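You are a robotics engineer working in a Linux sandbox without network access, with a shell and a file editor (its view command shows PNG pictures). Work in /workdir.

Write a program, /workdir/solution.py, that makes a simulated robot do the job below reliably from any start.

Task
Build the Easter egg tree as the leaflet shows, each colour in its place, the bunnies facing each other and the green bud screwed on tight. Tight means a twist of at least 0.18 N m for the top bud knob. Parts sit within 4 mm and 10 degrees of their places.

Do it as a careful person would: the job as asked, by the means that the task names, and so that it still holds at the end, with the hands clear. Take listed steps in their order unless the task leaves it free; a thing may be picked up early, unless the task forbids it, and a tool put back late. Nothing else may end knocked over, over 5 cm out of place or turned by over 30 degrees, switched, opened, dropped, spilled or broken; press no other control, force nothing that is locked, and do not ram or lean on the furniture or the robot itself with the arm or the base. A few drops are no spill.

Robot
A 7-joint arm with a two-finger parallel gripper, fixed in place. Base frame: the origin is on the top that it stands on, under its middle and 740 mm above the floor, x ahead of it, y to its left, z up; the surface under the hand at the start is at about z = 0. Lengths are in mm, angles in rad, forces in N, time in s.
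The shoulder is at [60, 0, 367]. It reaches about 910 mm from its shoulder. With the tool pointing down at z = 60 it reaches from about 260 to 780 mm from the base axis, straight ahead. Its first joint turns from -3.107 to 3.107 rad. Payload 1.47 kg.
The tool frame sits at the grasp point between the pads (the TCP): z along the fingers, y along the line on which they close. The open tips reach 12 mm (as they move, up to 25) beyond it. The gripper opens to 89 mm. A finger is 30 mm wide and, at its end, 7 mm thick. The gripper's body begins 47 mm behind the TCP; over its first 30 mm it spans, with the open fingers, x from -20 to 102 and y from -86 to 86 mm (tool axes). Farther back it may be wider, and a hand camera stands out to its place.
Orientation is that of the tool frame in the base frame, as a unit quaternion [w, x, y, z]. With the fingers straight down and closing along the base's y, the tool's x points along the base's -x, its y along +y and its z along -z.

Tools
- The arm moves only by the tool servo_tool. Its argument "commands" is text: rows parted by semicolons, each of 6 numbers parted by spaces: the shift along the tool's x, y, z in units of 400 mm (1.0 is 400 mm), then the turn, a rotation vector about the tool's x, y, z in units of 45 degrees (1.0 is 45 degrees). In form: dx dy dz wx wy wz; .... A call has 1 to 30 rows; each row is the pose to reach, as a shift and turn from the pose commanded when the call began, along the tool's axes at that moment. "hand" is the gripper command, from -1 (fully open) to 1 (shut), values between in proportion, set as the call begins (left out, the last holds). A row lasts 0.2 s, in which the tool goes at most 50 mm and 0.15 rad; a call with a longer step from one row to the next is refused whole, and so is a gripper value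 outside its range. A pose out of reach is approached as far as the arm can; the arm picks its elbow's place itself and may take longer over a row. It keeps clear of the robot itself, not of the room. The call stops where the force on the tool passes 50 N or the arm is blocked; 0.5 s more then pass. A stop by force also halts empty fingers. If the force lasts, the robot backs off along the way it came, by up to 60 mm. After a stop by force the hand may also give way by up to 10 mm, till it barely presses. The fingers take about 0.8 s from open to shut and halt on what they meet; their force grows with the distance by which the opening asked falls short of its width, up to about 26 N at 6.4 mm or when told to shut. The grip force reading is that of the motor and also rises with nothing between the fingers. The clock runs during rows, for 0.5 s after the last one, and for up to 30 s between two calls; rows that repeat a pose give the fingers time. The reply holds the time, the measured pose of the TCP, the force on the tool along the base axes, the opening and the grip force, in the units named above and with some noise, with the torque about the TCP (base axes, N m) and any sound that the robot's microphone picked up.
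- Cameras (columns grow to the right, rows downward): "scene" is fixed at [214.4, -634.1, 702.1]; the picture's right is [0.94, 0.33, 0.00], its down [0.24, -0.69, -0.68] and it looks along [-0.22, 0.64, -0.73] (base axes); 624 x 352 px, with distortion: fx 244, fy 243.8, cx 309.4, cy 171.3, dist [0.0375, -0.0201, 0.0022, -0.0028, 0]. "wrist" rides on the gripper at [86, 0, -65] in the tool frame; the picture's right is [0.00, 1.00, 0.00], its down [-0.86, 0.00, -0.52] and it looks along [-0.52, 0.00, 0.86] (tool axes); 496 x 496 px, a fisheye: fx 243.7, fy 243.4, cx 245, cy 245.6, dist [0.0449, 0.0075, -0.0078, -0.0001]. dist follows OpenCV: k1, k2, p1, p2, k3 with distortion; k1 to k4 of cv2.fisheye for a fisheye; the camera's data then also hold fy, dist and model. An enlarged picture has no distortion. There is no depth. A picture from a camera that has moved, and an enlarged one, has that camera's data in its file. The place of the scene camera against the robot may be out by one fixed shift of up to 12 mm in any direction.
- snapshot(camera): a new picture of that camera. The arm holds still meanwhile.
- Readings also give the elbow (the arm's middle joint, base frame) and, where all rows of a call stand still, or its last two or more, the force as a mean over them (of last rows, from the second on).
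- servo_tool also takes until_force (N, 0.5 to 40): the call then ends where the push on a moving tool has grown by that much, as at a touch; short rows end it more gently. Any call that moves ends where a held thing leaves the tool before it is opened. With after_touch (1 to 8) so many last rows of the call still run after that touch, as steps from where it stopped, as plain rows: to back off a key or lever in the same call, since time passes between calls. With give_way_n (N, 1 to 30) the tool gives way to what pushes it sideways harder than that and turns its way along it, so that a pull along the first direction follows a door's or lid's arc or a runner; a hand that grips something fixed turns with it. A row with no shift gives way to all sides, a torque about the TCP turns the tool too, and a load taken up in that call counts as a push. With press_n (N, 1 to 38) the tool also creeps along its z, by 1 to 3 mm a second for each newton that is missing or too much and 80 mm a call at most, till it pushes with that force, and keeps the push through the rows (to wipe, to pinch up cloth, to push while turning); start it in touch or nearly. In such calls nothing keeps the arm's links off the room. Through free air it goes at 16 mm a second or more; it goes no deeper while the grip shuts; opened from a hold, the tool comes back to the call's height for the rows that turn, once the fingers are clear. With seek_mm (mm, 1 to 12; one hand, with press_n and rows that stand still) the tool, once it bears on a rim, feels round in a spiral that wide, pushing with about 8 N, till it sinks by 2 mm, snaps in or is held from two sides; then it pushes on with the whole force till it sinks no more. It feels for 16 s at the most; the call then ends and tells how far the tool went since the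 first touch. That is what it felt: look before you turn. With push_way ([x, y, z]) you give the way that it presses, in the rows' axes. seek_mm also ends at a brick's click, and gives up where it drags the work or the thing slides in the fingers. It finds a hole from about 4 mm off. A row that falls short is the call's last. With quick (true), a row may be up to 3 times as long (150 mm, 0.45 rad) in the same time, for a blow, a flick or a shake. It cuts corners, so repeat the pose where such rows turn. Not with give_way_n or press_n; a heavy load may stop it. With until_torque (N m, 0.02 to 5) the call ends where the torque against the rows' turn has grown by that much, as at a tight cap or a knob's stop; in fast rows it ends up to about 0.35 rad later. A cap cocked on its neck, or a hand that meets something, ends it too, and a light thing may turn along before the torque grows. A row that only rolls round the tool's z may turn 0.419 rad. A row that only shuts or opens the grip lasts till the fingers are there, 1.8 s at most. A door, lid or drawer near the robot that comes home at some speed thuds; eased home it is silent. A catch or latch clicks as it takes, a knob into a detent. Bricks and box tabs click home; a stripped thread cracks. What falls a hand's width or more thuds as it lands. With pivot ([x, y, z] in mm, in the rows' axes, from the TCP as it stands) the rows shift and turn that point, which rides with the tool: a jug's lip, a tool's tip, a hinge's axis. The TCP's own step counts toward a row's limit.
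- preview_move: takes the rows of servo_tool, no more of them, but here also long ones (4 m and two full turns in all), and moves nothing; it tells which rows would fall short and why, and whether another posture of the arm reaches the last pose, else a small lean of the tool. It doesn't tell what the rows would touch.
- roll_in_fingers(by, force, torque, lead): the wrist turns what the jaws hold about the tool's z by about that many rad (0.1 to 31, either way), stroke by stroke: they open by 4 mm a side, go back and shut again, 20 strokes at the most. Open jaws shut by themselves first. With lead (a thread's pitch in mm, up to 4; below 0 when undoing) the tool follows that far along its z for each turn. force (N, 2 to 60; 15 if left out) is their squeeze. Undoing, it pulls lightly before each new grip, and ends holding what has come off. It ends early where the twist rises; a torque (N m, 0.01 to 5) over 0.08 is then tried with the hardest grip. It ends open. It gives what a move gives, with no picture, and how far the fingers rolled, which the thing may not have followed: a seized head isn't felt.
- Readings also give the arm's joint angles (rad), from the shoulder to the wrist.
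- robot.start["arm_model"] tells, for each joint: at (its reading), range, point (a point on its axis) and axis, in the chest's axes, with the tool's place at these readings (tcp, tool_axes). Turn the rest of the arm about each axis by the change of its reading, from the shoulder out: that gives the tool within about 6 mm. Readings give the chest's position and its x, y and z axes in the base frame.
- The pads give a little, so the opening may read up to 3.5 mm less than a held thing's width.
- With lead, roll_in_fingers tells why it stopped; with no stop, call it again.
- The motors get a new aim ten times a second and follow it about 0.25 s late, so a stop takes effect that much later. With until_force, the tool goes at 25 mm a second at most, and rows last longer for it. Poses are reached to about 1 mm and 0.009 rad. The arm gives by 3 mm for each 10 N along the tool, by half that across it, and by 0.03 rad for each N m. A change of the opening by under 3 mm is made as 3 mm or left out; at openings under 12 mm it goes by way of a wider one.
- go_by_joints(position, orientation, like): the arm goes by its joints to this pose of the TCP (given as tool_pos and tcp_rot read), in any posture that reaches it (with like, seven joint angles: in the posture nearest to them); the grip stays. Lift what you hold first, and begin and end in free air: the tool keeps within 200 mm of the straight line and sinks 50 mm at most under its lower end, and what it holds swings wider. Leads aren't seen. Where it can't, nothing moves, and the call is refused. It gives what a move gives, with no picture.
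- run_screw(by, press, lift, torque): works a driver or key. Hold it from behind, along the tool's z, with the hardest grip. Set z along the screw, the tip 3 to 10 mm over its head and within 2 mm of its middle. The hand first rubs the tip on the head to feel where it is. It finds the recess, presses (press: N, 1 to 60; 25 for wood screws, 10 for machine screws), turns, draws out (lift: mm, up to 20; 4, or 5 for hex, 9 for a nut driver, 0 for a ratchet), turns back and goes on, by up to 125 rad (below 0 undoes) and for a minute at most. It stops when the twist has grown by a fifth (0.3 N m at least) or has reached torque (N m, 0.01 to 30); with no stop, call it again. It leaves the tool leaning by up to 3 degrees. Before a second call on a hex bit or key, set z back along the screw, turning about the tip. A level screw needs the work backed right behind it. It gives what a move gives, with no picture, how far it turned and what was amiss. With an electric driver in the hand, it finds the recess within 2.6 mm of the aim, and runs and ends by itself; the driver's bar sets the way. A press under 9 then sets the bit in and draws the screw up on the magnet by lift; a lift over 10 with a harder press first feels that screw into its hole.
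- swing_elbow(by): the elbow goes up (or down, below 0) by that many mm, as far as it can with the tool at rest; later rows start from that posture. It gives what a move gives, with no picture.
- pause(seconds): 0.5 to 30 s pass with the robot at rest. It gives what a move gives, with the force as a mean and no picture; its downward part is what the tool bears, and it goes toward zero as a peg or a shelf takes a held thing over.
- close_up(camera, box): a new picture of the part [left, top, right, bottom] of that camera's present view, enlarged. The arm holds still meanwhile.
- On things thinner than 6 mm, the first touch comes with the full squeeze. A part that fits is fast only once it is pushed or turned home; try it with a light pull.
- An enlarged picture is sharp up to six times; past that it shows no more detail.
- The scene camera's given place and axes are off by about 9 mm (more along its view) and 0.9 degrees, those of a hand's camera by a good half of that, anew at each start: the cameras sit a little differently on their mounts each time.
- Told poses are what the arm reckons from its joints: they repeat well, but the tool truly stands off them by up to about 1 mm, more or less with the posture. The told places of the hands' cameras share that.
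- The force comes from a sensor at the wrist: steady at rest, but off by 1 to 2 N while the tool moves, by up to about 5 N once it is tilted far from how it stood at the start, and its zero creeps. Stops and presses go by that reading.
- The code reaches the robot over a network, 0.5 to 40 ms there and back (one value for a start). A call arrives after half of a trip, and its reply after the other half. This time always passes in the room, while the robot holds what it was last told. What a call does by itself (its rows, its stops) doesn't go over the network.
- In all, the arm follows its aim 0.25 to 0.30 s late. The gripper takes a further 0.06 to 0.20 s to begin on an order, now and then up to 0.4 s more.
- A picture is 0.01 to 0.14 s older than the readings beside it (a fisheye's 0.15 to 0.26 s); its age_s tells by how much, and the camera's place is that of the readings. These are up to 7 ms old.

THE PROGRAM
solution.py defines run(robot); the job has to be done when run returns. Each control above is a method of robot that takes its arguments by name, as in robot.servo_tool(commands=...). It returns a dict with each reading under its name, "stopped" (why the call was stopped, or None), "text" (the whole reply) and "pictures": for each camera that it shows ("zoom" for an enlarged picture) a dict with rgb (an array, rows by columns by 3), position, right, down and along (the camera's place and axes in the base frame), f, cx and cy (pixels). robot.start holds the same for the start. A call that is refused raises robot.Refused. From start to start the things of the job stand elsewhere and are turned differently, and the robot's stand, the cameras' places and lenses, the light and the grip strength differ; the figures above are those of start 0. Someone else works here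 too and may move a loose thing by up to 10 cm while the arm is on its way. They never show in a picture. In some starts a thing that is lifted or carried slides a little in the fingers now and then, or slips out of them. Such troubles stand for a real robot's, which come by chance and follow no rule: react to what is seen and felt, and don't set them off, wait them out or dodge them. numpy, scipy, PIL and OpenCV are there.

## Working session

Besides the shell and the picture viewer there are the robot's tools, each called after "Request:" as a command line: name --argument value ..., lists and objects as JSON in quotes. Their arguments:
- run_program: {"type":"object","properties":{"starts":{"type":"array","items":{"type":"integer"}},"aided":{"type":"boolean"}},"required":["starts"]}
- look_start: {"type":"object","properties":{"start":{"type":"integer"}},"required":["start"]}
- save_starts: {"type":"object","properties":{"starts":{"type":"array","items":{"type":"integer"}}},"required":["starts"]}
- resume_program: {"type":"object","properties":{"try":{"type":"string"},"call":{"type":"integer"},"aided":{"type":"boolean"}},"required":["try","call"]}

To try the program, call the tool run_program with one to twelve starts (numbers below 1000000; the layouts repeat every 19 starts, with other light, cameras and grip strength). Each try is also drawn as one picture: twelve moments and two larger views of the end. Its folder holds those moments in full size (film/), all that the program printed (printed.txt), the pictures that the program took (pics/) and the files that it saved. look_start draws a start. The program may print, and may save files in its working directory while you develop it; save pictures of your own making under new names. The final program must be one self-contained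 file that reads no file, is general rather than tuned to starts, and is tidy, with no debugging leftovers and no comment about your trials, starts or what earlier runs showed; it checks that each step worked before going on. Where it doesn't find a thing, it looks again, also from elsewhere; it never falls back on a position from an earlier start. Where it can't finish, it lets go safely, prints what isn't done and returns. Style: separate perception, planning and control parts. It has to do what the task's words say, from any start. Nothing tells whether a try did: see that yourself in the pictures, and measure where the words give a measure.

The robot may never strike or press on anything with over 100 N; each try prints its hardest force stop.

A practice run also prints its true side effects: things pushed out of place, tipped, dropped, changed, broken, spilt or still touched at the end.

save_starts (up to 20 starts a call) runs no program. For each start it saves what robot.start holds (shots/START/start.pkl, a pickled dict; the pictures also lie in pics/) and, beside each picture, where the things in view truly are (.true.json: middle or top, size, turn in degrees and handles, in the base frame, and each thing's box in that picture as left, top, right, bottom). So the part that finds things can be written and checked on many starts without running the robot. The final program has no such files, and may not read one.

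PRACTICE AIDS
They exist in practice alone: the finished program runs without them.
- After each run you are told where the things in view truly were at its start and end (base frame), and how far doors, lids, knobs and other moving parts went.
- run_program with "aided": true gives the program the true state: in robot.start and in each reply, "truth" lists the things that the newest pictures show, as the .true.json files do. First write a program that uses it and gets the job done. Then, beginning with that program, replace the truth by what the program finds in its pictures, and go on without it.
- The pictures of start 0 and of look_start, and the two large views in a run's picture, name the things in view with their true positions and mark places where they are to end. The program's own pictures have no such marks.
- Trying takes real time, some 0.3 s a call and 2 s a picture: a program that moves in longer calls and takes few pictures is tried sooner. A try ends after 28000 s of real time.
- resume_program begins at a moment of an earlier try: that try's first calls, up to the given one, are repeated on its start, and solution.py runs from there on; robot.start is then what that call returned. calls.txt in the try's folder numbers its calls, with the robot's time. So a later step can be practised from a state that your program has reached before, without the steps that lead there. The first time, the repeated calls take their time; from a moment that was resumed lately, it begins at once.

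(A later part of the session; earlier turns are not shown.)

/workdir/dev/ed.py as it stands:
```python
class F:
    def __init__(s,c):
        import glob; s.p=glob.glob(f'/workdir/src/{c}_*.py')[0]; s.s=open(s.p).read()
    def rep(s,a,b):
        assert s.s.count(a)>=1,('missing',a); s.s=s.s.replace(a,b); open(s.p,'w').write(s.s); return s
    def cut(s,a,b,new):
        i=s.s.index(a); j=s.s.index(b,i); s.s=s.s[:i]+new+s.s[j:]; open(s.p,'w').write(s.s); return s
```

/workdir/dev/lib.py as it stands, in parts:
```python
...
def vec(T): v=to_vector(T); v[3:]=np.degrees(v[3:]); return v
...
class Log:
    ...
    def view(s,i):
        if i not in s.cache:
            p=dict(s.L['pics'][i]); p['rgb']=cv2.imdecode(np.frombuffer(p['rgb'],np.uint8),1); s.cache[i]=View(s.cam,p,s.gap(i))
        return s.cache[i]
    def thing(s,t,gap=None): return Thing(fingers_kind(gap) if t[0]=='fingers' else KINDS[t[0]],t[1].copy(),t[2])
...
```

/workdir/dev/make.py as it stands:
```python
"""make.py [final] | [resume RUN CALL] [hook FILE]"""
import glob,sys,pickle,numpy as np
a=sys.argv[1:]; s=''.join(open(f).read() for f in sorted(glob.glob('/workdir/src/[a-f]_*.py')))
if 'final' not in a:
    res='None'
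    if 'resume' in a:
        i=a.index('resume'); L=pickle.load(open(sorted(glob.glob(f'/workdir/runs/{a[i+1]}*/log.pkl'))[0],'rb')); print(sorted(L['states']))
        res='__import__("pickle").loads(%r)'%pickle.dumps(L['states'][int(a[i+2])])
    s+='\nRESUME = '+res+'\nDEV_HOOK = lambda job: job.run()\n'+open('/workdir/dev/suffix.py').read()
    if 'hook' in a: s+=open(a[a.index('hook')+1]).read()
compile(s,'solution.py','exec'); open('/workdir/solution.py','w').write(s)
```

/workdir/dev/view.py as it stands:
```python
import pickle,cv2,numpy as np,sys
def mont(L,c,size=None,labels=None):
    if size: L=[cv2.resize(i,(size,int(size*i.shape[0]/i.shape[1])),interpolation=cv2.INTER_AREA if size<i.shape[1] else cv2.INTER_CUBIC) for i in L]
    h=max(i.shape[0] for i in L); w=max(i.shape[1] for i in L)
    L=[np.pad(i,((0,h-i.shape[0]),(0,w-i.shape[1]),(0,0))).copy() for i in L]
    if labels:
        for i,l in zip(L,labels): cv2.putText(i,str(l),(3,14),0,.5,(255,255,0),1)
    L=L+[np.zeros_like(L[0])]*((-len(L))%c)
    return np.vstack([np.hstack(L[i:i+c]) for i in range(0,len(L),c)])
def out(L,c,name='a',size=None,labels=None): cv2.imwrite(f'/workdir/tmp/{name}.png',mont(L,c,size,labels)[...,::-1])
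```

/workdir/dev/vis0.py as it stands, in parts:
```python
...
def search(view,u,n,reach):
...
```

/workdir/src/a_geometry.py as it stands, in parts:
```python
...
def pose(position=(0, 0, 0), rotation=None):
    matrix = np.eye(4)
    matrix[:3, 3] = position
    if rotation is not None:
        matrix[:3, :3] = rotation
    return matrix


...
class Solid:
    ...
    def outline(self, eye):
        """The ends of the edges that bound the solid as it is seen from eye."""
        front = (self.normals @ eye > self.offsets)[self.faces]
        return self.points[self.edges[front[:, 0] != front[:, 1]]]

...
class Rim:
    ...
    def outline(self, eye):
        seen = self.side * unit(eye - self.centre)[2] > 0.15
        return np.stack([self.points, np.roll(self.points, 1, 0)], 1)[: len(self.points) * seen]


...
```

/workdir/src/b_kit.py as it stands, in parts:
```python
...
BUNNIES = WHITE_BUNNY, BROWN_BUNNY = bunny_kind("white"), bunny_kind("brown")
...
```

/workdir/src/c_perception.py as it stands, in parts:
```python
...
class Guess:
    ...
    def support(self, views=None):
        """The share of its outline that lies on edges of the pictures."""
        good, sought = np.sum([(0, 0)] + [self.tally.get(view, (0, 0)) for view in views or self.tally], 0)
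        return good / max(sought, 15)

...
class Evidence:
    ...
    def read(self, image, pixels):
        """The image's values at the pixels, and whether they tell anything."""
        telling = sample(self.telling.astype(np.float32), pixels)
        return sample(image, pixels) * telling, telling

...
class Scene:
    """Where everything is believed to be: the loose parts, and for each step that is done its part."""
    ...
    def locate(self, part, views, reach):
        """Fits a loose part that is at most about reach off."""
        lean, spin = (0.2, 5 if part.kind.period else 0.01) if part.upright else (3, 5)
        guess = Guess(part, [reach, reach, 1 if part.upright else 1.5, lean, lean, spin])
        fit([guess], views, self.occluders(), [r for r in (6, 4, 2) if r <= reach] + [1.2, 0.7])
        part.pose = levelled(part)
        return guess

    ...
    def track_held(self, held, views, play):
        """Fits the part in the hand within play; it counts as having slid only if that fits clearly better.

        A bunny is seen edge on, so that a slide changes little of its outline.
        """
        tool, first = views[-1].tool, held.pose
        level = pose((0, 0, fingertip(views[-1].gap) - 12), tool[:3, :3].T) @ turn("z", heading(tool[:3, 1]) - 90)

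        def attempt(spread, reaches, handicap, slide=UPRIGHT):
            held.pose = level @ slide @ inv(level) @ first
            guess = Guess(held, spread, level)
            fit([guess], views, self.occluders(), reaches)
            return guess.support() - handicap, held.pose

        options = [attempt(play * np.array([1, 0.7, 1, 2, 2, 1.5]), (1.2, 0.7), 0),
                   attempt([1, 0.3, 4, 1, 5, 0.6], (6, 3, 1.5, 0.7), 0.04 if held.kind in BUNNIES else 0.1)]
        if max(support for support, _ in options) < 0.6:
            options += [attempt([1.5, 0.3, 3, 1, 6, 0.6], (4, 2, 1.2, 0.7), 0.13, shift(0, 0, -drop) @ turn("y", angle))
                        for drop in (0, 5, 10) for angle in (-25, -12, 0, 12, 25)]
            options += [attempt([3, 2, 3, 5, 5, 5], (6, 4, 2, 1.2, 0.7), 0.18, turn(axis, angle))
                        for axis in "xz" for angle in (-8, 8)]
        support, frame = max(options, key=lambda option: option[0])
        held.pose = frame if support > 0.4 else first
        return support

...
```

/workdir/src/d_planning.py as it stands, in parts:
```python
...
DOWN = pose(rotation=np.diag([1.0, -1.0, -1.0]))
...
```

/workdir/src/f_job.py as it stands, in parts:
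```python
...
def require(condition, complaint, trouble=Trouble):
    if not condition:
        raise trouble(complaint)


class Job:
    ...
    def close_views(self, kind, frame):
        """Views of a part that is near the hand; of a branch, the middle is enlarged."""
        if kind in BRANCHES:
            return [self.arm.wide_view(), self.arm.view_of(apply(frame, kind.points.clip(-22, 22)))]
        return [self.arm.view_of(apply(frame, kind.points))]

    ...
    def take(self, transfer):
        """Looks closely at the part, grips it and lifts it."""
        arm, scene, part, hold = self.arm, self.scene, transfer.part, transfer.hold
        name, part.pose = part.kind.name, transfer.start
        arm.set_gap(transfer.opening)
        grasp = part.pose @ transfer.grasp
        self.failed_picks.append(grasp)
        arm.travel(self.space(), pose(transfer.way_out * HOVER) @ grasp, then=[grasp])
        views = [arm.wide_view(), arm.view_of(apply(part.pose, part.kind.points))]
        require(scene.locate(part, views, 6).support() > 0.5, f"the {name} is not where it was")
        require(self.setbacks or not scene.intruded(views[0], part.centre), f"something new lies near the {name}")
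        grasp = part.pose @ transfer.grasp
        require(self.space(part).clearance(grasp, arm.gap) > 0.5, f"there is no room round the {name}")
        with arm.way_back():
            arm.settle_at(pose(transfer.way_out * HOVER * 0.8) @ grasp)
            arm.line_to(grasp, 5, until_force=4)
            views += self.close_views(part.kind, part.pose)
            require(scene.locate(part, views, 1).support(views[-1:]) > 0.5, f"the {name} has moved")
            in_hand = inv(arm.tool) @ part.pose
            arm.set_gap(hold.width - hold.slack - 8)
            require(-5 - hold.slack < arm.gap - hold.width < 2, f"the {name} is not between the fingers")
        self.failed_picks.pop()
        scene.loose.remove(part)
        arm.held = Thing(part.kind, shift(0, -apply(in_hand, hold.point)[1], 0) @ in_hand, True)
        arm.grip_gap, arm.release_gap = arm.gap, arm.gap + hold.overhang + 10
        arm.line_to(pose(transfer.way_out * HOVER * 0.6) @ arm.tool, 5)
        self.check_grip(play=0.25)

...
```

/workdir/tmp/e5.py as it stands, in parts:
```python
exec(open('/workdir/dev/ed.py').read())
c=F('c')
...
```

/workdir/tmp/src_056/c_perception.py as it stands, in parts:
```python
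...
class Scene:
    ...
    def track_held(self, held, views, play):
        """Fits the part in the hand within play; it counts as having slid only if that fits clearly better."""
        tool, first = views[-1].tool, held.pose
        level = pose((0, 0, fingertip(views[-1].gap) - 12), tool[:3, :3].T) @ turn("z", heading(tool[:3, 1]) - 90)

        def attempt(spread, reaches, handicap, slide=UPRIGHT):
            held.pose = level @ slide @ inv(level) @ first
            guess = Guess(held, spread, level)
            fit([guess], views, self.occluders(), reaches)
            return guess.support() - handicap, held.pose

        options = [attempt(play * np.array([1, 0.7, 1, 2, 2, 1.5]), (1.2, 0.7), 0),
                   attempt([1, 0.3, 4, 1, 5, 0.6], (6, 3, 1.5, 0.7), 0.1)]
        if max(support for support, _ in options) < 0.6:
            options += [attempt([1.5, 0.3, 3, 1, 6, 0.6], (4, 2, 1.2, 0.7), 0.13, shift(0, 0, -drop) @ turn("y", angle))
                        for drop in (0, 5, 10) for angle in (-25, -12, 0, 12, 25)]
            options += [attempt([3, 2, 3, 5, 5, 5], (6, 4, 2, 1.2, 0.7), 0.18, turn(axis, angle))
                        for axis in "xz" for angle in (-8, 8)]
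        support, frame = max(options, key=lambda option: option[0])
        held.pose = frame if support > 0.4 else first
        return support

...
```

View /workdir/tmp/a.png

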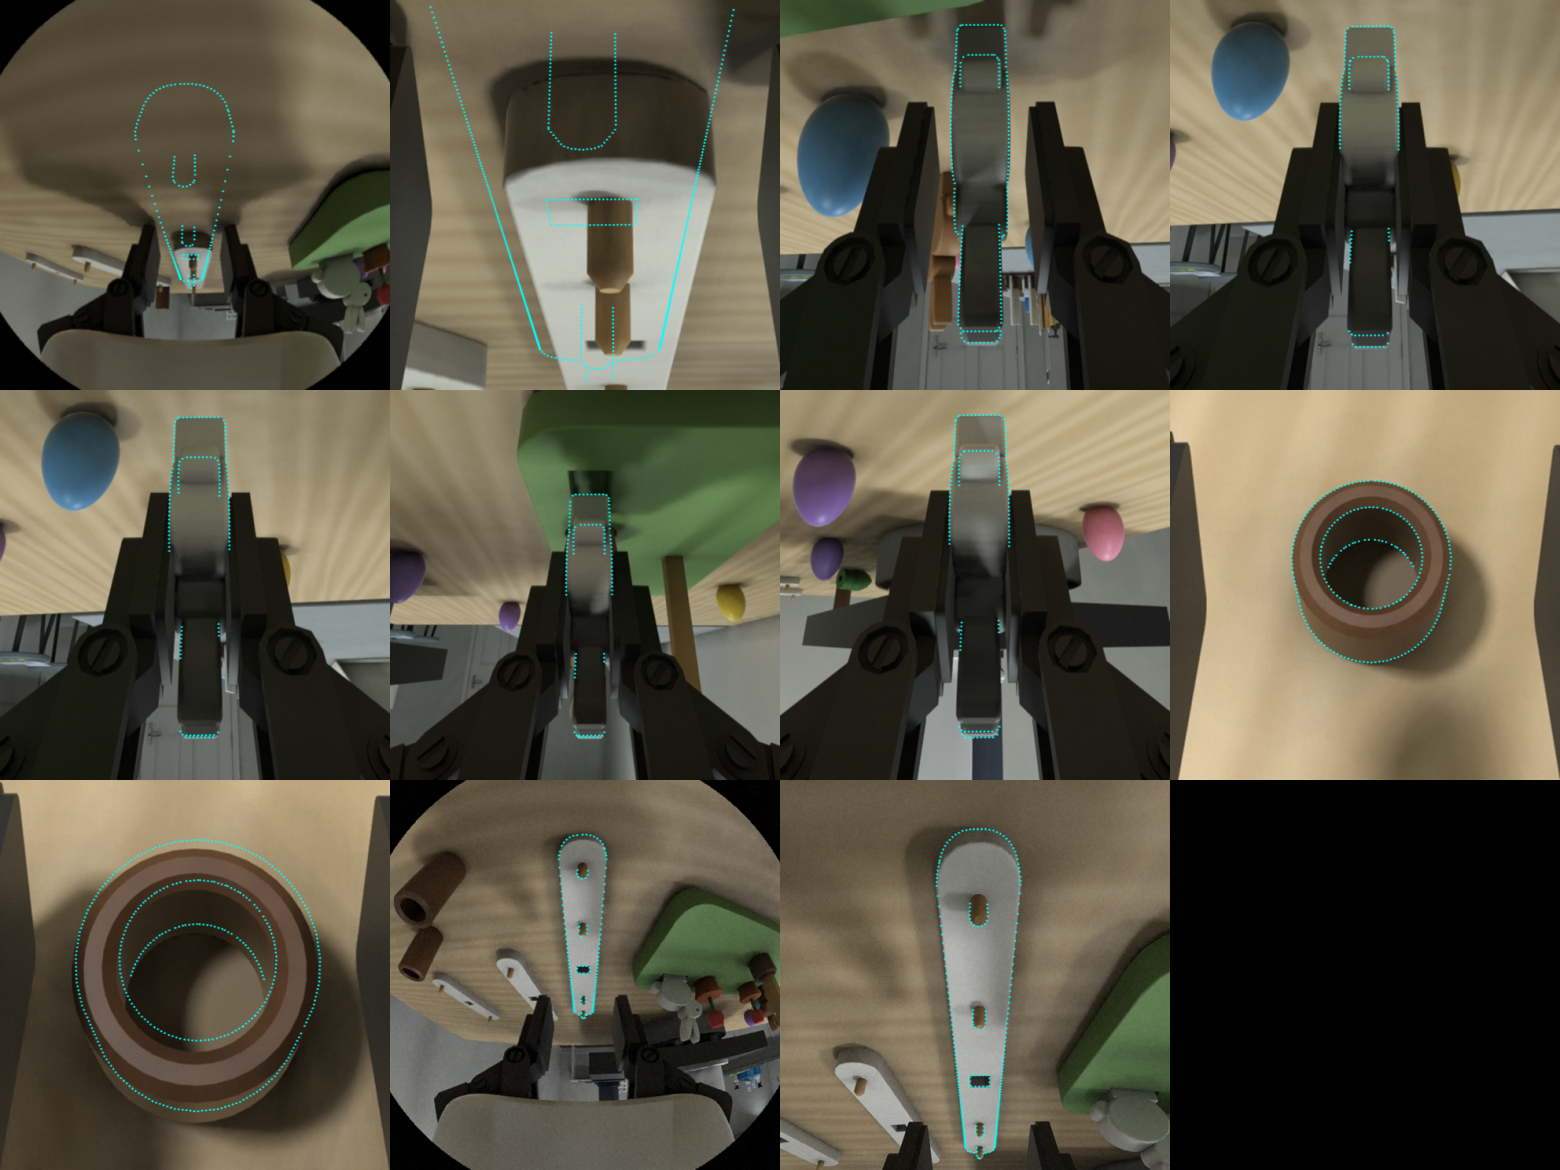

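```bash
cd /workdir; cat > tmp/t_slid.py <<'E'
import glob,re
rows=[]
for f in sorted(glob.glob('/workdir/runs/0[4-6]*/notes.txt')):
    L=open(f).read().split('\n')
    for i,l in enumerate(L):
        if ' SLID ' in l:
            att=[x for x in L[max(0,i-25):i] if ' attempt ' in x and x.split(']')[0]==l.split(']')[0]]
            nxt=[]
            for x in L[i+1:i+80]:
                if ' feel ' in x: nxt.append('f')
                if ' home ' in x: nxt.append(x.split('home')[1]); break
                if 'TROUBLE' in x or 'PUT DOWN' in x: nxt.append(x[6:60]); break
            kind=re.search('SLID (.*?) [0-9]',l).group(1)
            if len(att)==2: rows.append((kind.split()[-1],f.split('/')[3][:3]+'_'+f.split('start')[1].split('/')[0],l.split(']')[0][1:],'T' if 'taken' in L[i+1] else '-',att[0].split()[-1],att[1][att[1].index('[',3):].strip(),''.join(nxt)))
for r in sorted(rows):
    if r[0] in('bunny',) or r[0] in ('egg','tulip','sleeve') and r[1]>'052': print(*r)
E
python3 tmp/t_slid.py | cut -c1-150
```

```text
bunny 040_6 1120 - s0.64 [  1.2  -0.6  -2.3  -3.2 -11.   -0.6] s0.86 f PUT DOWN brown bunny
bunny 040_6 34 - s0.49 [-0.2  0.   0.5  0.8  0.7  2.5] s0.73 ROUBLE in put_down the spot is not free
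bunny 040_6 38 - s0.77 [-1.1  0.1  1.5  0.6  1.7  1.6] s0.93 ROUBLE in put_down the spot is not free
bunny 040_6 968 - s0.73 [ 0.6 -0.5 -2.2 -2.6 -9.7 -0.4] s0.87 fPUT DOWN brown bunny
bunny 041_6 28 T s0.42 [ 0.6  0.2 -1.4 -0.9 -1.3  2.9] s0.72 fUT DOWN brown bunny
bunny 041_6 31 - s0.76 [-1.1  0.2  1.4  0.5  1.6  1.8] s0.89 fUT DOWN brown bunny
bunny 043_8 1454 - s0.78 [ 0.4  0.1 -2.6  0.1  3.9 -0.1] s0.96 f PUT DOWN brown bunny
bunny 043_8 498 - s0.63 [-1.3  0.  -0.1 -0.  -3.6  0. ] s0.93 fPUT DOWN brown bunny
bunny 044_8 23 - s0.68 [-1.5 -0.   0.3  0.2 -3.9  0.1] s0.90 fUT DOWN brown bunny
bunny 047_10 1364 T s0.86 [-1.7  0.2  1.3 -0.4 -2.3  0.3] s0.97 f PUT DOWN white bunny
bunny 047_10 750 T s0.68 [ 0.6 -0.2  0.4 -0.1 -1.5  0.7] s0.66 fPUT DOWN white bunny
bunny 047_9 196 - s0.81 [-2.4 -0.2  1.7  0.1 -1.5  0. ] s0.93 fff [-0.2  0.5  2.6] 
bunny 050_8 188 T s0.64 [-0.9 -0.1  0.8 -0.  -1.1  0. ] s0.64 f [ 0.1 -0.1  0.3] 
bunny 050_9 194 - s0.78 [-2.3 -0.2  1.5  0.3 -1.   0. ] s0.90 fff [-0.3  0.1  2.8] 
bunny 052_1 368 - s0.31 [ 0.3 -0.  -1.1 -4.7  0.4 -0.3] s0.93 fPUT DOWN white bunny
bunny 052_18 245 - s0.67 [-2.2 -0.1  2.6  0.3  3.5 -0. ] s0.88 ffffffffffTROUBLE in insert the white bunny found no way in
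bunny 053_4 225 - s0.86 [-1.2  0.   0.7  0.1 -1.3  0.1] s0.97 fff [-0.3  0.1  1.9] 
bunny 054_100 240 - s0.73 [-0.3 -0.  -1.  -0.5  7.5  0. ] s0.85 fPUT DOWN white bunny
bunny 055_109 249 T s0.66 [-1.1  0.   1.2 -0.2  1.2  0.1] s0.69 f [-0.2  1.1  1.7] 
bunny 055_110 239 T s0.63 [-1.   0.  -1.9  0.4 -1.1  0.1] s0.89 f [-0.5 -0.5  1.7] 
bunny 057_113 295 T s0.83 [-1.5 -0.2  2.6  0.4 -4.2 -0.1] s0.94 fff [-0.4  0.4  1.8] 
bunny 057_113 310 - s0.68 [-0.6 -0.2 -6.4  0.1  2.1 -0.2] s0.92 fff [-0.4  0.4  1.8] 
bunny 058_112 265 T s0.82 [-1.6 -0.2  1.2  0.8 -2.1 -0.4] s0.89 f [0.  0.4 1.8] 
bunny 061_118 342 - s0.69 [ 0.1 -0.2 -1.6  0.  -2.1 -0.1] s0.84 f [-0.4  0.5  0.9] 
bunny 062_119 320 T s0.84 [-1.4 -0.   1.3  0.1 -0.8  0.1] s0.91 fffff [-1.6  0.8  2.4] 
bunny 062_119 360 T s0.57 [-0.5 -0.1 -3.4  0.6 -1.4 -0.1] s0.99 ff [-0.  -0.   1.8] 
bunny 063_124 555 - s0.87 [-1.1 -0.1  1.1 -0.1  3.4 -0.1] s0.91 ffffffffffffffffffTROUBLE in insert the white bunny found no way in
bunny 063_125 280 T s0.74 [-1.  -0.2  2.6  0.7 -9.1  0.1] s0.86 TROUBLE in build the white bunny has slipped out of th
bunny 063_126 571 - s0.40 [ 0.1 -0.1 -1.  -3.5  0.  -0.2] s0.91 fPUT DOWN white bunny
bunny 064_130 349 - s0.60 [-0.6 -0.1 -2.2  0.3  1.1 -0.2] s0.70 ff [-0.4 -0.7  1.5] 
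bunny 064_130 352 - s0.65 [-0.2 -0.2 -1.3  0.2 -2.7 -0.3] s0.85 ff [-0.4 -0.7  1.5] 
bunny 064_135 359 - s0.89 [-1.1 -0.1  1.3 -0.  -2.1  0. ] s0.95 fffffTROUBLE in insert the white bunny is stuck on its way 
bunny 064_135 481 - s0.93 [-1.3 -0.   1.8 -0.3 -2.7  0.3] s0.97 fffffTROUBLE in insert the white bunny is stuck on its way 
bunny 065_136 254 - s0.45 [ 0.1 -0.1 -4.1  0.1  1.2 -0.1] s0.92 f [0.5 0.3 0.9] 
bunny 065_140 199 T s0.83 [-0.6  0.   1.9 -0.1  7.2 -0.3] s0.87 ffffffffffffffffffffffTROUBLE in insert the white bunny found no way in
bunny 065_140 264 - s0.86 [ 0.1  0.  -0.2  0.1 -3.4  0. ] s0.92 fPUT DOWN white bunny
bunny 065_140 396 - s0.88 [-1.5  0.   2.   0.1 -3.1  0.3] s0.94 ffff [0.2 0.6 3.3] 
bunny 065_154 544 T s0.85 [-0.1 -0.1  0.9 -0.3 -3.6  0.5] s0.90 ff [ 0.3 -0.3  2. ] 
bunny 065_154 552 - s0.89 [-1.4  0.   0.3 -0.2  1.2 -0.1] s0.98 ff [ 0.3 -0.3  2. ] 
egg 052_18 1080 - s0.86 [-0.5 -0.  -0.  -0.1 -3.8 -0. ] s0.98 f [0.2 0.1 1.7] 
egg 054_100 515 - s0.18 [-1.  -0.1  3.3 -0.  -0.2  0. ] s0.98 f [ 0.6  0.1 -3.1] 
egg 055_108 407 - s0.73 [-1.2 -0.   1.1  0.6 -3.8  0.1] s0.89 f [ 0.8  0.3 -3.7] 
egg 055_108 488 - s0.21 [-1.3 -0.  -2.5  0.4 -5.9 -0. ] s0.92 f [ 0.6  0.9 -4.3] 
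egg 055_109 512 - s0.66 [-2.4 -0.1  0.1  0.8 -4.8  0.1] s0.97 f [ 0.7 -0.6 -3.1] 
egg 056_104 508 - s0.27 [-0.5 -0.2 -2.1 -0.9 -4.6 -0. ] s0.97 f [-0.2 -0.  -3.5] 
egg 057_113 913 - s0.15 [-2.3 -0.1  6.1 -0.2 -1.1  0. ] s0.99 f [-0.6  0.6 -2.4] 
egg 057_113 948 - s0.40 [-0.8 -0.1 -1.2  0.3 -4.8  0. ] s0.99 f [ 0.8 -0.4 -7.2] 
egg 061_118 479 T s0.09 [-1.4  0.   3.2 -0.  -2.7 -0. ] s0.99 f [ 0.8  0.1 -4. ] 
egg 061_122 595 T s0.22 [-0.5 -0.  -2.3 -0.  -1.6 -0.1] s1.00 fff [-1.3  0.6 -1.9] 
egg 063_126 1099 T s0.31 [ 0.6  0.5 -0.1 -0.3 -6.8  0.8] s0.70 f PUT DOWN blue egg
egg 063_126 1102 - s0.58 [-0.3  0.5 -1.4 -0.1 -5.2  0.7] s0.72 f PUT DOWN blue egg
egg 063_126 1714 - s0.18 [ 0.2  0.   4.3 -0.2 -0.2 -0.1] s0.96 ff [-0.1 -0.5  1.3] 
egg 063_126 1752 - s0.35 [-1.5 -0.2 -0.8  0.6 -3.7 -0.1] s0.98 f [ 0.8 -0.4  1.2] 
egg 063_126 821 - s0.19 [-0.3 -0.1 -1.6  0.  -2.2  0.1] s0.95 f [ 0.2 -0.7 -1.7] 
egg 064_131 619 - s0.27 [-1.1 -0.1 -1.6 -0.1 -4.7 -0. ] s0.95 f [ 1.   0.2 -7.7] 
egg 065_139 735 - s0.38 [-1.  -0.1  2.9 -0.  -2.  -0.1] s0.96 f [-0.5  0.3 -6.5] 
sleeve 052_7 536 - s0.41 [ 2.6 -0.1 -0.   0.1  4.7 -0.1] s0.86 ff [-0.7 -0.2  0.4] 
sleeve 053_2 637 - s0.79 [ 1.7 -0.1 -0.9 -0.   3.6  0. ] s0.92 fffff [ 0.1 -0.1 -1.3] 
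sleeve 053_4 804 T s0.85 [ 1.2 -0.  -0.2  0.   3.3  0. ] s0.98 ffff [ 0.3 -0.6  0.6] 
sleeve 055_108 516 T s0.51 [ 1.2  0.1  0.2 -0.  -0.2  0. ] s0.97 ff [ 0.3  0.  -0.1] 
sleeve 061_121 676 - s0.94 [-0.8 -0.1 -0.1  0.5 -5.1  0. ] s0.99 ffTROUBLE in insert the long sleeve is stuck on its way 
sleeve 062_119 416 - s0.47 [ 0.5 -0.1 -1.7  0.5  4.9 -0. ] s0.78 TROUBLE in build the short sleeve sits too badly in th
sleeve 063_124 1471 - s0.51 [-0.3 -0.   3.4  0.  -0.5 -0. ] s1.00 f PUT DOWN long sleeve
sleeve 063_124 1926 - s0.81 [ 0.2 -0.1  1.4 -0.1 -0.5 -0. ] s0.99 f PUT DOWN long sleeve
sleeve 064_132 1090 T s0.84 [-0.8 -0.   0.7  0.2  4.1  0. ] s0.95 f PUT DOWN short sleeve
sleeve 064_132 734 - s0.49 [ 3.6 -0.  -1.2 -0.4  4.  -0. ] s0.86 TROUBLE in build the short sleeve sits too badly in th
tulip 057_113 137 - s0.37 [-2.   0.2  1.7 -4.9 -2.8 -0. ] s0.84 TROUBLE in build the tulip sits too badly in the hand
tulip 061_118 148 - s0.24 [-1.1 -0.4  2.6  5.  -1.5 -0. ] s0.82 TROUBLE in build the tulip sits too badly in the hand
tulip 061_123 176 - s0.52 [-0.4 -0.3  0.8  3.2 -1.9 -0. ] s0.84 f [ 0.1 -0.4  1.1] 
tulip 063_124 339 - s0.63 [ 0.2 -0.   0.5  0.3  1.4 -0. ] s0.68 fPUT DOWN tulip
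tulip 064_132 247 - s0.66 [ 0.1 -0.3  0.8  3.1  0.4 -0. ] s0.90 f [0.1 0.3 1.5] 
tulip 064_133 181 - s0.44 [-0.3 -0.   1.1 -4.9 -2.6 -0.1] s0.82 fPUT DOWN tulip
```

```bash
cd /workdir; python3 - <<'E'
exec(open('/workdir/dev/ed.py').read())
F('c').rep("0.04 if held.kind in BUNNIES else 0.1)]","0.13 if held.kind in BUNNIES else 0.1)]").rep('''        """Fits the part in the hand within play; it counts as having slid only if that fits clearly better.

        A bunny is seen edge on, so that a slide changes little of its outline.
        """''','''        """Fits the part in the hand within play; it counts as having slid only if that fits clearly better."""''')
F('f').rep('''            views += self.close_views(part.kind, part.pose)
            require(scene.locate(part, views, 1).support(views[-1:]) > 0.5, f"the {name} has moved")
''','''            close = self.close_views(part.kind, part.pose)
            require(scene.locate(part, views + close, 1).support(close[-1:]) > 0.5
                    or scene.locate(part, close, 2).support(close[-1:]) > 0.75, f"the {name} has moved")
''')
E
python3 dev/make.py; python3 - <<'E'
exec(open('/workdir/dev/lib.py').read())
for r,n in (('065_start153',135),('065_start140',239)):
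    G=Log(r); f=G.fits[n]; G.cam.error=f['error']; vs=[G.view(i) for i,_ in f['views'][2:]]
    S=Scene(); S.occluders=lambda: [G.thing(t) for t in f['around']]
    p=G.thing(f['guesses'][0]['thing']); p0=p.pose.copy(); print(S.locate(p,vs,2).support(vs[-1:]),vec(p.pose)-vec(p0))
E
```

```text
0.996875 [-0.93 -0.99  0.49 -0.06  0.09 -0.  ]
0.23556581986143188 [-1.14 -1.62 -0.6  -0.02  0.17  0.85]
```

Request:
run_program --starts '[141,142,143,144,145,146,147]'

```text
start 141: the program ran to its end; ended at 1448 s after 1029 calls; force stops 0; side effects: none; picture: runs/066_start141/film.png
truly, at the start (base frame, mm): tree stand middle [257.0, 323.0, 97.0], turned -90.0 degrees; short trunk sleeve middle [131.0, 621.0, 11.0], turned 82.0 degrees; long branch middle [247.0, 549.0, 12.0], turned -2.0 degrees; painted egg middle [338.0, -39.0, 21.0], turned -2.0 degrees; painted egg middle [349.0, -181.0, 21.0], turned 81.0 degrees; painted egg middle [283.0, -31.0, 21.0], turned 151.0 degrees; painted egg middle [299.0, 48.0, 21.0], turned 27.0 degrees; long trunk sleeve middle [352.0, 628.0, 25.0], turned -77.0 degrees; medium branch middle [142.0, 767.0, 12.0], turned -89.0 degrees; painted egg middle [191.0, 126.0, 21.0], turned -137.0 degrees; painted egg middle [399.0, 256.0, 21.0], turned -59.0 degrees; long trunk sleeve middle [448.0, 584.0, 25.0], turned -17.0 degrees; short branch middle [380.0, 377.0, 12.0], turned -90.0 degrees; painted egg middle [457.0, 44.0, 21.0], turned -152.0 degrees; painted egg middle [222.0, -70.0, 21.0], turned 38.0 degrees; wooden bunny middle [405.0, 82.0, 38.0], turned -86.0 degrees
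truly, at the end (base frame, mm): tree stand middle [257.0, 323.0, 97.0], turned -90.0 degrees; short trunk sleeve middle [277.0, 322.0, 34.0], turned -114.0 degrees; long branch middle [277.0, 323.0, 56.0], turned 90.0 degrees; painted egg middle [277.0, 263.0, 78.0], turned -63.0 degrees; painted egg middle [278.0, 383.0, 78.0], turned -173.0 degrees; painted egg middle [277.0, 215.0, 78.0], turned 85.0 degrees; painted egg middle [278.0, 431.0, 78.0], turned 116.0 degrees; long trunk sleeve middle [278.0, 323.0, 144.0], turned -56.0 degrees; medium branch middle [277.0, 323.0, 118.0], turned 179.0 degrees; painted egg middle [348.0, 322.0, 139.0], turned -122.0 degrees; painted egg middle [207.0, 324.0, 139.0], turned 30.0 degrees; long trunk sleeve middle [277.0, 322.0, 82.0], turned 163.0 degrees; short branch middle [278.0, 323.0, 180.0], turned -91.0 degrees; painted egg middle [278.0, 378.0, 201.0], turned -77.0 degrees; painted egg middle [277.0, 267.0, 201.0], turned 11.0 degrees; wooden bunny middle [224.0, 414.0, 53.0], turned -91.0 degrees
The tree is built and the bud is tight.
1024 calls 278 pics 1069s (robot 754s)

start 142: the program ran to its end; ended at 1562 s after 1055 calls; force stops 0; side effects: none; picture: runs/066_start142/film.png
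truly, at the start (base frame, mm): tree stand middle [278.0, 195.0, 97.0], turned -123.0 degrees; short trunk sleeve middle [41.0, 406.0, 11.0], turned -108.0 degrees; long branch middle [408.0, 503.0, 12.0], turned 91.0 degrees; painted egg middle [361.0, -100.0, 21.0], turned 77.0 degrees; painted egg middle [140.0, -261.0, 21.0], turned 96.0 degrees; painted egg middle [424.0, -118.0, 21.0], turned 109.0 degrees; painted egg middle [176.0, -170.0, 21.0], turned 64.0 degrees; long trunk sleeve middle [81.0, 499.0, 25.0], turned 128.0 degrees; medium branch middle [265.0, 525.0, 12.0], turned 6.0 degrees; painted egg middle [201.0, -17.0, 21.0], turned -26.0 degrees; painted egg middle [419.0, -220.0, 21.0], turned -99.0 degrees; long trunk sleeve middle [160.0, 391.0, 25.0], turned -84.0 degrees; short branch middle [221.0, 653.0, 12.0], turned 112.0 degrees; painted egg middle [252.0, -143.0, 21.0], turned 66.0 degrees; painted egg middle [416.0, -24.0, 21.0], turned -94.0 degrees; wooden bunny middle [294.0, -45.0, 38.0], turned -108.0 degrees
truly, at the end (base frame, mm): tree stand middle [310.0, 228.0, 97.0], turned -111.0 degrees; short trunk sleeve middle [329.0, 221.0, 34.0], turned 65.0 degrees; long branch middle [329.0, 221.0, 56.0], turned -111.0 degrees; painted egg middle [350.0, 277.0, 78.0], turned -157.0 degrees; painted egg middle [308.0, 165.0, 78.0], turned 57.0 degrees; painted egg middle [367.0, 322.0, 78.0], turned 177.0 degrees; painted egg middle [290.0, 120.0, 78.0], turned 42.0 degrees; long trunk sleeve middle [329.0, 221.0, 82.0], turned 108.0 degrees; medium branch middle [329.0, 221.0, 118.0], turned -21.0 degrees; painted egg middle [393.0, 196.0, 140.0], turned -62.0 degrees; painted egg middle [263.0, 246.0, 140.0], turned 90.0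 degrees; long trunk sleeve middle [329.0, 221.0, 144.0], turned -119.0 degrees; short branch middle [329.0, 221.0, 180.0], turned 69.0 degrees; painted egg middle [309.0, 169.0, 201.0], turned -3.0 degrees; painted egg middle [349.0, 273.0, 201.0], turned -8.0 degrees; wooden bunny middle [310.0, 325.0, 53.0], turned -111.0 degrees
Setback: the pink egg is not where it was.
The tree is built and the bud is tight.
1055 calls 317 pics 1166s (robot 814s)

start 143: the program ran to its end; ended at 2063 s after 1404 calls; force stops 0; side effects: none; picture: runs/066_start143/film.png
truly, at the start (base frame, mm): tree stand middle [241.0, -106.0, 97.0], turned -89.0 degrees; short trunk sleeve middle [126.0, 325.0, 11.0], turned -20.0 degrees; long branch middle [314.0, 80.0, 12.0], turned 171.0 degrees; painted egg middle [561.0, -301.0, 21.0], turned -107.0 degrees; painted egg middle [602.0, -204.0, 21.0], turned -43.0 degrees; painted egg middle [420.0, -527.0, 21.0], turned 59.0 degrees; painted egg middle [191.0, -575.0, 21.0], turned 17.0 degrees; long trunk sleeve middle [81.0, 393.0, 25.0], turned 131.0 degrees; medium branch middle [347.0, 203.0, 12.0], turned 35.0 degrees; painted egg middle [192.0, -491.0, 21.0], turned -93.0 degrees; painted egg middle [383.0, -113.0, 21.0], turned 148.0 degrees; long trunk sleeve middle [386.0, 398.0, 25.0], turned 162.0 degrees; short branch middle [258.0, 335.0, 12.0], turned -13.0 degrees; painted egg middle [326.0, -356.0, 21.0], turned -156.0 degrees; painted egg middle [82.0, -373.0, 21.0], turned 140.0 degrees; wooden bunny middle [368.0, -279.0, 38.0], turned -72.0 degrees
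truly, at the end (base frame, mm): tree stand middle [243.0, -105.0, 97.0], turned -101.0 degrees; long branch middle [263.0, -109.0, 56.0], turned 78.0 degrees; painted egg middle [275.0, -50.0, 78.0], turned 2.0 degrees; painted egg middle [251.0, -167.0, 78.0], turned 18.0 degrees; painted egg middle [241.0, -214.0, 78.0], turned 32.0 degrees; painted egg middle [285.0, -3.0, 78.0], turned -176.0 degrees; long trunk sleeve middle [263.0, -109.0, 144.0], turned 18.0 degrees; medium branch middle [263.0, -109.0, 118.0], turned -12.0 degrees; painted egg middle [194.0, -94.0, 140.0], turned -14.0 degrees; painted egg middle [330.0, -123.0, 139.0], turned 122.0 degrees; long trunk sleeve middle [263.0, -108.0, 82.0], turned 76.0 degrees; short branch middle [263.0, -109.0, 180.0], turned -102.0 degrees; painted egg middle [275.0, -54.0, 201.0], turned -32.0 degrees; painted egg middle [251.0, -164.0, 201.0], turned 143.0 degrees; wooden bunny middle [228.0, -10.0, 53.0], turned -101.0 degrees; potted wooden tulip middle [218.0, -56.0, 46.0], turned 20.0 degrees
Setback: the tulip found no way in.
Setback: there is no free route.
Setback: the long branch has slipped out of the hand.
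The tree is built and the bud is tight.
1403 calls 408 pics 1513s (robot 1048s)

start 144: the program ran to its end; ended at 1507 s after 1049 calls; force stops 0; side effects: none; picture: runs/066_start144/film.png
truly, at the start (base frame, mm): tree stand middle [292.0, 107.0, 97.0], turned -89.0 degrees; short trunk sleeve middle [438.0, 482.0, 11.0], turned -40.0 degrees; long branch middle [216.0, 293.0, 12.0], turned -6.0 degrees; painted egg middle [334.0, -211.0, 21.0], turned -9.0 degrees; painted egg middle [595.0, 21.0, 21.0], turned 67.0 degrees; painted egg middle [402.0, 115.0, 21.0], turned -42.0 degrees; painted egg middle [405.0, -334.0, 21.0], turned 105.0 degrees; long trunk sleeve middle [422.0, 345.0, 25.0], turned 148.0 degrees; medium branch middle [266.0, 643.0, 12.0], turned 179.0 degrees; painted egg middle [221.0, -228.0, 21.0], turned -119.0 degrees; painted egg middle [105.0, -274.0, 21.0], turned 11.0 degrees; long trunk sleeve middle [73.0, 512.0, 25.0], turned -15.0 degrees; short branch middle [240.0, 439.0, 12.0], turned 110.0 degrees; painted egg middle [136.0, -379.0, 21.0], turned -165.0 degrees; painted egg middle [459.0, -232.0, 21.0], turned -103.0 degrees; wooden bunny middle [415.0, -108.0, 38.0], turned -69.0 degrees
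truly, at the end (base frame, mm): tree stand middle [292.0, 107.0, 97.0], turned -89.0 degrees; short trunk sleeve middle [312.0, 107.0, 34.0], turned 111.0 degrees; long branch middle [312.0, 108.0, 56.0], turned 91.0 degrees; painted egg middle [312.0, 167.0, 78.0], turned 97.0 degrees; painted egg middle [313.0, 48.0, 78.0], turned 83.0 degrees; painted egg middle [314.0, 0.0, 78.0], turned -118.0 degrees; painted egg middle [310.0, 215.0, 78.0], turned -121.0 degrees; long trunk sleeve middle [313.0, 107.0, 144.0], turned 103.0 degrees; medium branch middle [312.0, 108.0, 118.0], turned -180.0 degrees; painted egg middle [242.0, 108.0, 139.0], turned -59.0 degrees; painted egg middle [382.0, 108.0, 139.0], turned 90.0 degrees; long trunk sleeve middle [313.0, 107.0, 82.0], turned -73.0 degrees; short branch middle [312.0, 108.0, 180.0], turned 90.0 degrees; painted egg middle [312.0, 52.0, 201.0], turned 180.0 degrees; painted egg middle [312.0, 164.0, 201.0], turned 17.0 degrees; wooden bunny middle [256.0, 197.0, 53.0], turned -89.0 degrees
The tree is built and the bud is tight.
1049 calls 275 pics 1118s (robot 819s)

start 145: the program ran to its end; ended at 1576 s after 1075 calls; force stops 0; side effects: none; picture: runs/066_start145/film.png
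truly, at the start (base frame, mm): tree stand middle [252.0, 49.0, 97.0], turned 86.0 degrees; short trunk sleeve middle [397.0, 385.0, 11.0], turned -147.0 degrees; long branch middle [79.0, 302.0, 12.0], turned -54.0 degrees; painted egg middle [392.0, 67.0, 21.0], turned 47.0 degrees; painted egg middle [125.0, -263.0, 21.0], turned -115.0 degrees; painted egg middle [353.0, -201.0, 21.0], turned 123.0 degrees; painted egg middle [65.0, -374.0, 21.0], turned 129.0 degrees; long trunk sleeve middle [409.0, 179.0, 25.0], turned -39.0 degrees; medium branch middle [198.0, 486.0, 12.0], turned -88.0 degrees; painted egg middle [274.0, -397.0, 21.0], turned -32.0 degrees; painted egg middle [186.0, -351.0, 21.0], turned 25.0 degrees; long trunk sleeve middle [304.0, 374.0, 25.0], turned -85.0 degrees; short branch middle [291.0, 300.0, 12.0], turned 19.0 degrees; painted egg middle [387.0, -444.0, 21.0], turned 68.0 degrees; painted egg middle [382.0, -379.0, 21.0], turned 156.0 degrees; wooden bunny middle [275.0, -175.0, 38.0], turned -110.0 degrees
truly, at the end (base frame, mm): tree stand middle [281.0, 18.0, 97.0], turned 85.0 degrees; short trunk sleeve middle [261.0, 19.0, 34.0], turned -48.0 degrees; long branch middle [261.0, 19.0, 56.0], turned -96.0 degrees; painted egg middle [267.0, 79.0, 78.0], turned 177.0 degrees; painted egg middle [256.0, -40.0, 78.0], turned -121.0 degrees; painted egg middle [272.0, 127.0, 78.0], turned -97.0 degrees; painted egg middle [251.0, -88.0, 78.0], turned 123.0 degrees; long trunk sleeve middle [260.0, 20.0, 144.0], turned -112.0 degrees; medium branch middle [262.0, 19.0, 118.0], turned 174.0 degrees; painted egg middle [331.0, 13.0, 139.0], turned 8.0 degrees; painted egg middle [193.0, 27.0, 139.0], turned 64.0 degrees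; long trunk sleeve middle [261.0, 19.0, 82.0], turned 60.0 degrees; short branch middle [261.0, 20.0, 180.0], turned 84.0 degrees; painted egg middle [256.0, -36.0, 201.0], turned 32.0 degrees; painted egg middle [268.0, 75.0, 201.0], turned -76.0 degrees; wooden bunny middle [306.0, -76.0, 53.0], turned 85.0 degrees
Setback: the medium branch is not where it was.
The tree is built and the bud is tight.
1075 calls 318 pics 1158s (robot 820s)

start 146: the program ran to its end; ended at 1817 s after 1189 calls; force stops 0; side effects: none; picture: runs/066_start146/film.png
truly, at the start (base frame, mm): tree stand middle [264.0, -55.0, 97.0], turned -95.0 degrees; short trunk sleeve middle [444.0, 157.0, 11.0], turned 78.0 degrees; long branch middle [281.0, 128.0, 12.0], turned 2.0 degrees; painted egg middle [121.0, -239.0, 21.0], turned 156.0 degrees; painted egg middle [490.0, -181.0, 21.0], turned 69.0 degrees; painted egg middle [228.0, -495.0, 21.0], turned 89.0 degrees; painted egg middle [382.0, -552.0, 21.0], turned -41.0 degrees; long trunk sleeve middle [402.0, 298.0, 25.0], turned 42.0 degrees; medium branch middle [320.0, 312.0, 12.0], turned -81.0 degrees; painted egg middle [222.0, -438.0, 21.0], turned 66.0 degrees; painted egg middle [600.0, -267.0, 21.0], turned -23.0 degrees; long trunk sleeve middle [74.0, 238.0, 25.0], turned -154.0 degrees; short branch middle [175.0, 337.0, 12.0], turned -163.0 degrees; painted egg middle [399.0, -229.0, 21.0], turned -160.0 degrees; painted egg middle [130.0, -446.0, 21.0], turned -64.0 degrees; wooden bunny middle [341.0, -274.0, 38.0], turned -116.0 degrees
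truly, at the end (base frame, mm): tree stand middle [264.0, -55.0, 97.0], turned -95.0 degrees; long branch middle [284.0, -56.0, 56.0], turned -95.0 degrees; painted egg middle [279.0, -116.0, 78.0], turned 136.0 degrees; painted egg middle [289.0, 3.0, 78.0], turned 157.0 degrees; painted egg middle [274.0, -164.0, 78.0], turned 54.0 degrees; painted egg middle [294.0, 52.0, 78.0], turned -77.0 degrees; long trunk sleeve middle [284.0, -56.0, 82.0], turned -172.0 degrees; medium branch middle [284.0, -57.0, 118.0], turned 175.0 degrees; painted egg middle [215.0, -50.0, 140.0], turned 107.0 degrees; painted egg middle [354.0, -63.0, 140.0], turned 31.0 degrees; long trunk sleeve middle [284.0, -57.0, 144.0], turned 125.0 degrees; short branch middle [285.0, -57.0, 180.0], turned 84.0 degrees; painted egg middle [279.0, -112.0, 201.0], turned 150.0 degrees; painted egg middle [290.0, -2.0, 201.0], turned 109.0 degrees; wooden bunny middle [239.0, 38.0, 53.0], turned -95.0 degrees; potted wooden tulip middle [234.0, -9.0, 46.0], turned 27.0 degrees
Setback: the tulip sits too badly in the hand.
Setback: the pink egg is not where it was.
The tree is built and the bud is tight.
1189 calls 346 pics 1292s (robot 927s)

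start 147: the program ran to its end; ended at 1587 s after 1054 calls; force stops 0; side effects: none; picture: runs/066_start147/film.png
truly, at the start (base frame, mm): tree stand middle [222.0, 204.0, 97.0], turned -112.0 degrees; short trunk sleeve middle [359.0, 507.0, 11.0], turned 64.0 degrees; long branch middle [320.0, 412.0, 12.0], turned -2.0 degrees; painted egg middle [362.0, 271.0, 21.0], turned -167.0 degrees; painted egg middle [237.0, -72.0, 21.0], turned 141.0 degrees; painted egg middle [118.0, -192.0, 21.0], turned 81.0 degrees; painted egg middle [389.0, -145.0, 21.0], turned 92.0 degrees; long trunk sleeve middle [363.0, 662.0, 25.0], turned 177.0 degrees; medium branch middle [19.0, 400.0, 12.0], turned -64.0 degrees; painted egg middle [240.0, -134.0, 21.0], turned 102.0 degrees; painted egg middle [549.0, 201.0, 21.0], turned 152.0 degrees; long trunk sleeve middle [421.0, 588.0, 25.0], turned 117.0 degrees; short branch middle [251.0, 651.0, 12.0], turned 52.0 degrees; painted egg middle [190.0, 1.0, 21.0], turned 10.0 degrees; painted egg middle [531.0, 92.0, 21.0], turned -163.0 degrees; wooden bunny middle [349.0, 13.0, 38.0], turned -89.0 degrees
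truly, at the end (base frame, mm): tree stand middle [267.0, 205.0, 97.0], turned -87.0 degrees; short trunk sleeve middle [287.0, 206.0, 34.0], turned -113.0 degrees; long branch middle [287.0, 206.0, 56.0], turned 93.0 degrees; painted egg middle [284.0, 266.0, 78.0], turned -89.0 degrees; painted egg middle [290.0, 146.0, 78.0], turned 66.0 degrees; painted egg middle [293.0, 99.0, 78.0], turned 99.0 degrees; painted egg middle [281.0, 314.0, 78.0], turned -162.0 degrees; long trunk sleeve middle [286.0, 206.0, 82.0], turned 121.0 degrees; medium branch middle [287.0, 206.0, 118.0], turned -177.0 degrees; painted egg middle [356.0, 209.0, 140.0], turned 118.0 degrees; painted egg middle [217.0, 203.0, 140.0], turned 5.0 degrees; long trunk sleeve middle [287.0, 206.0, 144.0], turned 40.0 degrees; short branch middle [287.0, 206.0, 180.0], turned 93.0 degrees; painted egg middle [290.0, 151.0, 201.0], turned -47.0 degrees; painted egg middle [285.0, 262.0, 201.0], turned -71.0 degrees; wooden bunny middle [229.0, 294.0, 53.0], turned -87.0 degrees
Setback: the pink egg is not where it was.
The tree is built and the bud is tight.
1053 calls 311 pics 1152s (robot 821s)
```

```bash
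cd /workdir; cp -r src tmp/src_066; for s in 141 142 143 144 145 146 147; do dev/n 066_start$s | grep -v "roll_in\|go_by_joints\|plan short sleeve\|PUT DOWN bud\|LOOKED" | cut -c1-130 | head -32; done
```

```text
== 066_start141
[69] TROUBLE in command a move was refused: it found no way there; nothing moved
[69] TROUBLE in command a move was refused: it found no way there; nothing moved
[69] TROUBLE in command a move was refused: it found no way there; nothing moved
[69] TROUBLE in command a move was refused: it found no way there; nothing moved
[312] TROUBLE in command a move was refused: it found no way there; nothing moved
[376] feel 7 False [276.  360.6  73.5] [-0.8, 1.7, 7.4] !
[780] feel 7 True [276.8 344.6 198.1] [-3.4, -0.3, 1.1] !
[909] twist 0.330 grip 27.9
== 066_start142
[98] MOVE STAND [31.1 31.1] 12.0 !
[327] plan long branch  c12.2 hold (40, 0, 7.5) [  53  582   30 -142  -25] [ 42 382  75  27 -25] !
[344] SLID long branch 2.7 mm 0.3 deg s0.87
[375]  #145 locate pink egg [ 0. -0.  0. -0.  0.  0.] s0.00 !
[375] TROUBLE in take the pink egg is not where it was
[626] feel 7 True [333.  220.  108.3] [-0.2, -0.2, 0.6] !
[809]  #388 track_post post [ 0.1  0.   0.  -0.   0.  -0. ] s0.33 !
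[823] plan bud LYING c12.0 hold (0, 0, np.float64(26.1)) [ 66 770  29 156 -25] [ 65 552  28 -19 -25] !
[937] twist 0.319 grip 28.3
== 066_start143
[101] MOVE STAND [0. 0.] -12.0 !
[225] TROUBLE in insert the tulip found no way in
[232] SLID tulip 5.2 mm 15.7 deg s0.42
[237] PUT DOWN tulip
[296] SITS tulip False !
[353] plan tulip LYING c14.1 hold (0, 0, 23.7) [-90 495  31  -6  54] [-47 207  53 -40 -25] !
[398] plan white bunny  c12.5 hold (3, 0, 36) [-42 417  49 -29  12] [ -3 168  63 -98  12] !
[429] TROUBLE in build there is no free route
[496] PUT DOWN white bunny
[526] TROUBLE in command a move was refused: it found no way there; nothing moved
[536] SLID white bunny 3.5 mm 1.1 deg s0.85
[627] feel 7 True [ 266.5 -117.8   94.1] [-1.3, -2.5, -1.8] !
[629] feel 9 True [ 266.6 -117.1   50.8] [-2.4, -2.8, -0.5] !
[657] TROUBLE in command the long branch has slipped out of the hand
[723] SITS long branch False !
[764] PUT DOWN long branch
[790] SLID long branch 0.0 mm 0.0 deg s0.69
[1067] SLID yellow egg 1.9 mm 1.6 deg s0.83
[1150] feel 7 True [ 266.5 -109.2  160.5] [-0.7, -0.3, 0.7] !
[1218]  #726 track_post post [ 0.2 -0.  -0.1  0.   0.   0. ] s0.67 !
[1273] twist 0.363 grip 28.0
[1325] feel 7 True [276.5 -49.5 213.2] [-1.9, 0.7, 1.3] !
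[1369] branch short branch [-1.2  0.1  0.9 -0.2  1.4 -1. ] s0.36 !
== 066_start144
[563] SLID medium branch 1.9 mm 0.7 deg s0.89
[834] twist 0.270 grip 25.6
[851] twist 0.247 grip 25.3
[871] twist 0.283 grip 25.2
[902] branch short branch [ 1.  -0.3  1.1  0.2 -1.8 -1.4] s0.68 !
[1044] ODD ["out of reach, approached as far as the arm can: row 8 (row 8: the arm would meet the robot's body; short by 10.0 mm a
== 066_start145
[98] MOVE STAND [ 31.1 -31.1] -0.0 !
[307] PUT DOWN short sleeve
[587] feel 7 True [262.4  12.2 170.5] [0.2, -0.1, -0.2] !
[589] feel 9 True [262.5  12.  107.3] [0.0, -0.2, 0.6] !
[609]  #259 locate medium branch [-1.2 -3.4  0.1 -0.  -0.  -0.1] s0.12 !
[609] TROUBLE in take the medium branch is not where it was
[955] twist 0.316 grip 28.2
== 066_start146
[130] SLID tulip 1.3 mm 5.4 deg s0.73
[131] TROUBLE in build the tulip sits too badly in the hand
[140] PUT DOWN tulip
[200] SITS tulip False !
[312] SLID white bunny 1.9 mm 3.1 deg s0.85
[474]  #243 locate pink egg [-0.  0. -0.  0. -0.  0.] s0.00 !
[474] TROUBLE in take the pink egg is not where it was
[952] SLID bud 1.4 mm 5.2 deg s0.82
[957] SLID bud 1.1 mm 5.7 deg s0.89
[1040] twist 0.253 grip 23.1
[1057] twist 0.284 grip 22.8
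[1076] twist 0.310 grip 23.2
== 066_start147
[99] CUT 15 of 20 [ 0.3 -0.8  0.3  2.7  0.2  1.1  1.2] !
[106] MOVE STAND [44.  0.] 25.0 !
[311] CUT 12 of 14 [ 0.1  0.8  0.2  1.8 -2.6 -1.5  0.5] !
[316] TROUBLE in command a move was refused: it found no way there; nothing moved
[379] feel 7 True [284.  244.7  74.3] [0.3, -2.2, 1.8] !
[434]  #184 locate pink egg [-1.3  4.3  0.2 -0.   0.  -0. ] s0.04 !
[434] TROUBLE in take the pink egg is not where it was
[750]  #373 stand_is_gone stand [-0.6  0.4 -0.5  0.  -0.   0.3] s0.63 !
[755]  #376 track_stand stand [-0.4 -0.5 -0.4 -0.   0.1  0.2] s0.66 !
[758]  #382 track_stand stand [ 0.3 -0.3  0.1  0.   0.1 -0.3] s0.69 !
[840] feel 7 True [284.7 232.  196.6] [-0.9, -1.7, 0.3] !
[896]  #433 track_post post [ 0.   0.  -0.1  0.  -0.  -0. ] s0.65 !
[938] twist 0.330 grip 28.1
[969] branch short branch [ 0.8  0.   1.   0.1 -1.6 -0.6] s0.66 !
[1005]  #465 track_stand stand [-2.7 -0.3 -0.7  0.   0.  -0.2] s0.94 !
[1008] branch short branch [ 0.8  1.   1.4 -1.2  0.  -0.7] s0.69 !
[1016] feel 7 True [292.  148.3 211.3] [-1.5, -1.3, 0.2] !
[1051]  #480 track_stand stand [ 2.3  1.4  1.7 -0.   0.   0. ] s0.85 !
```

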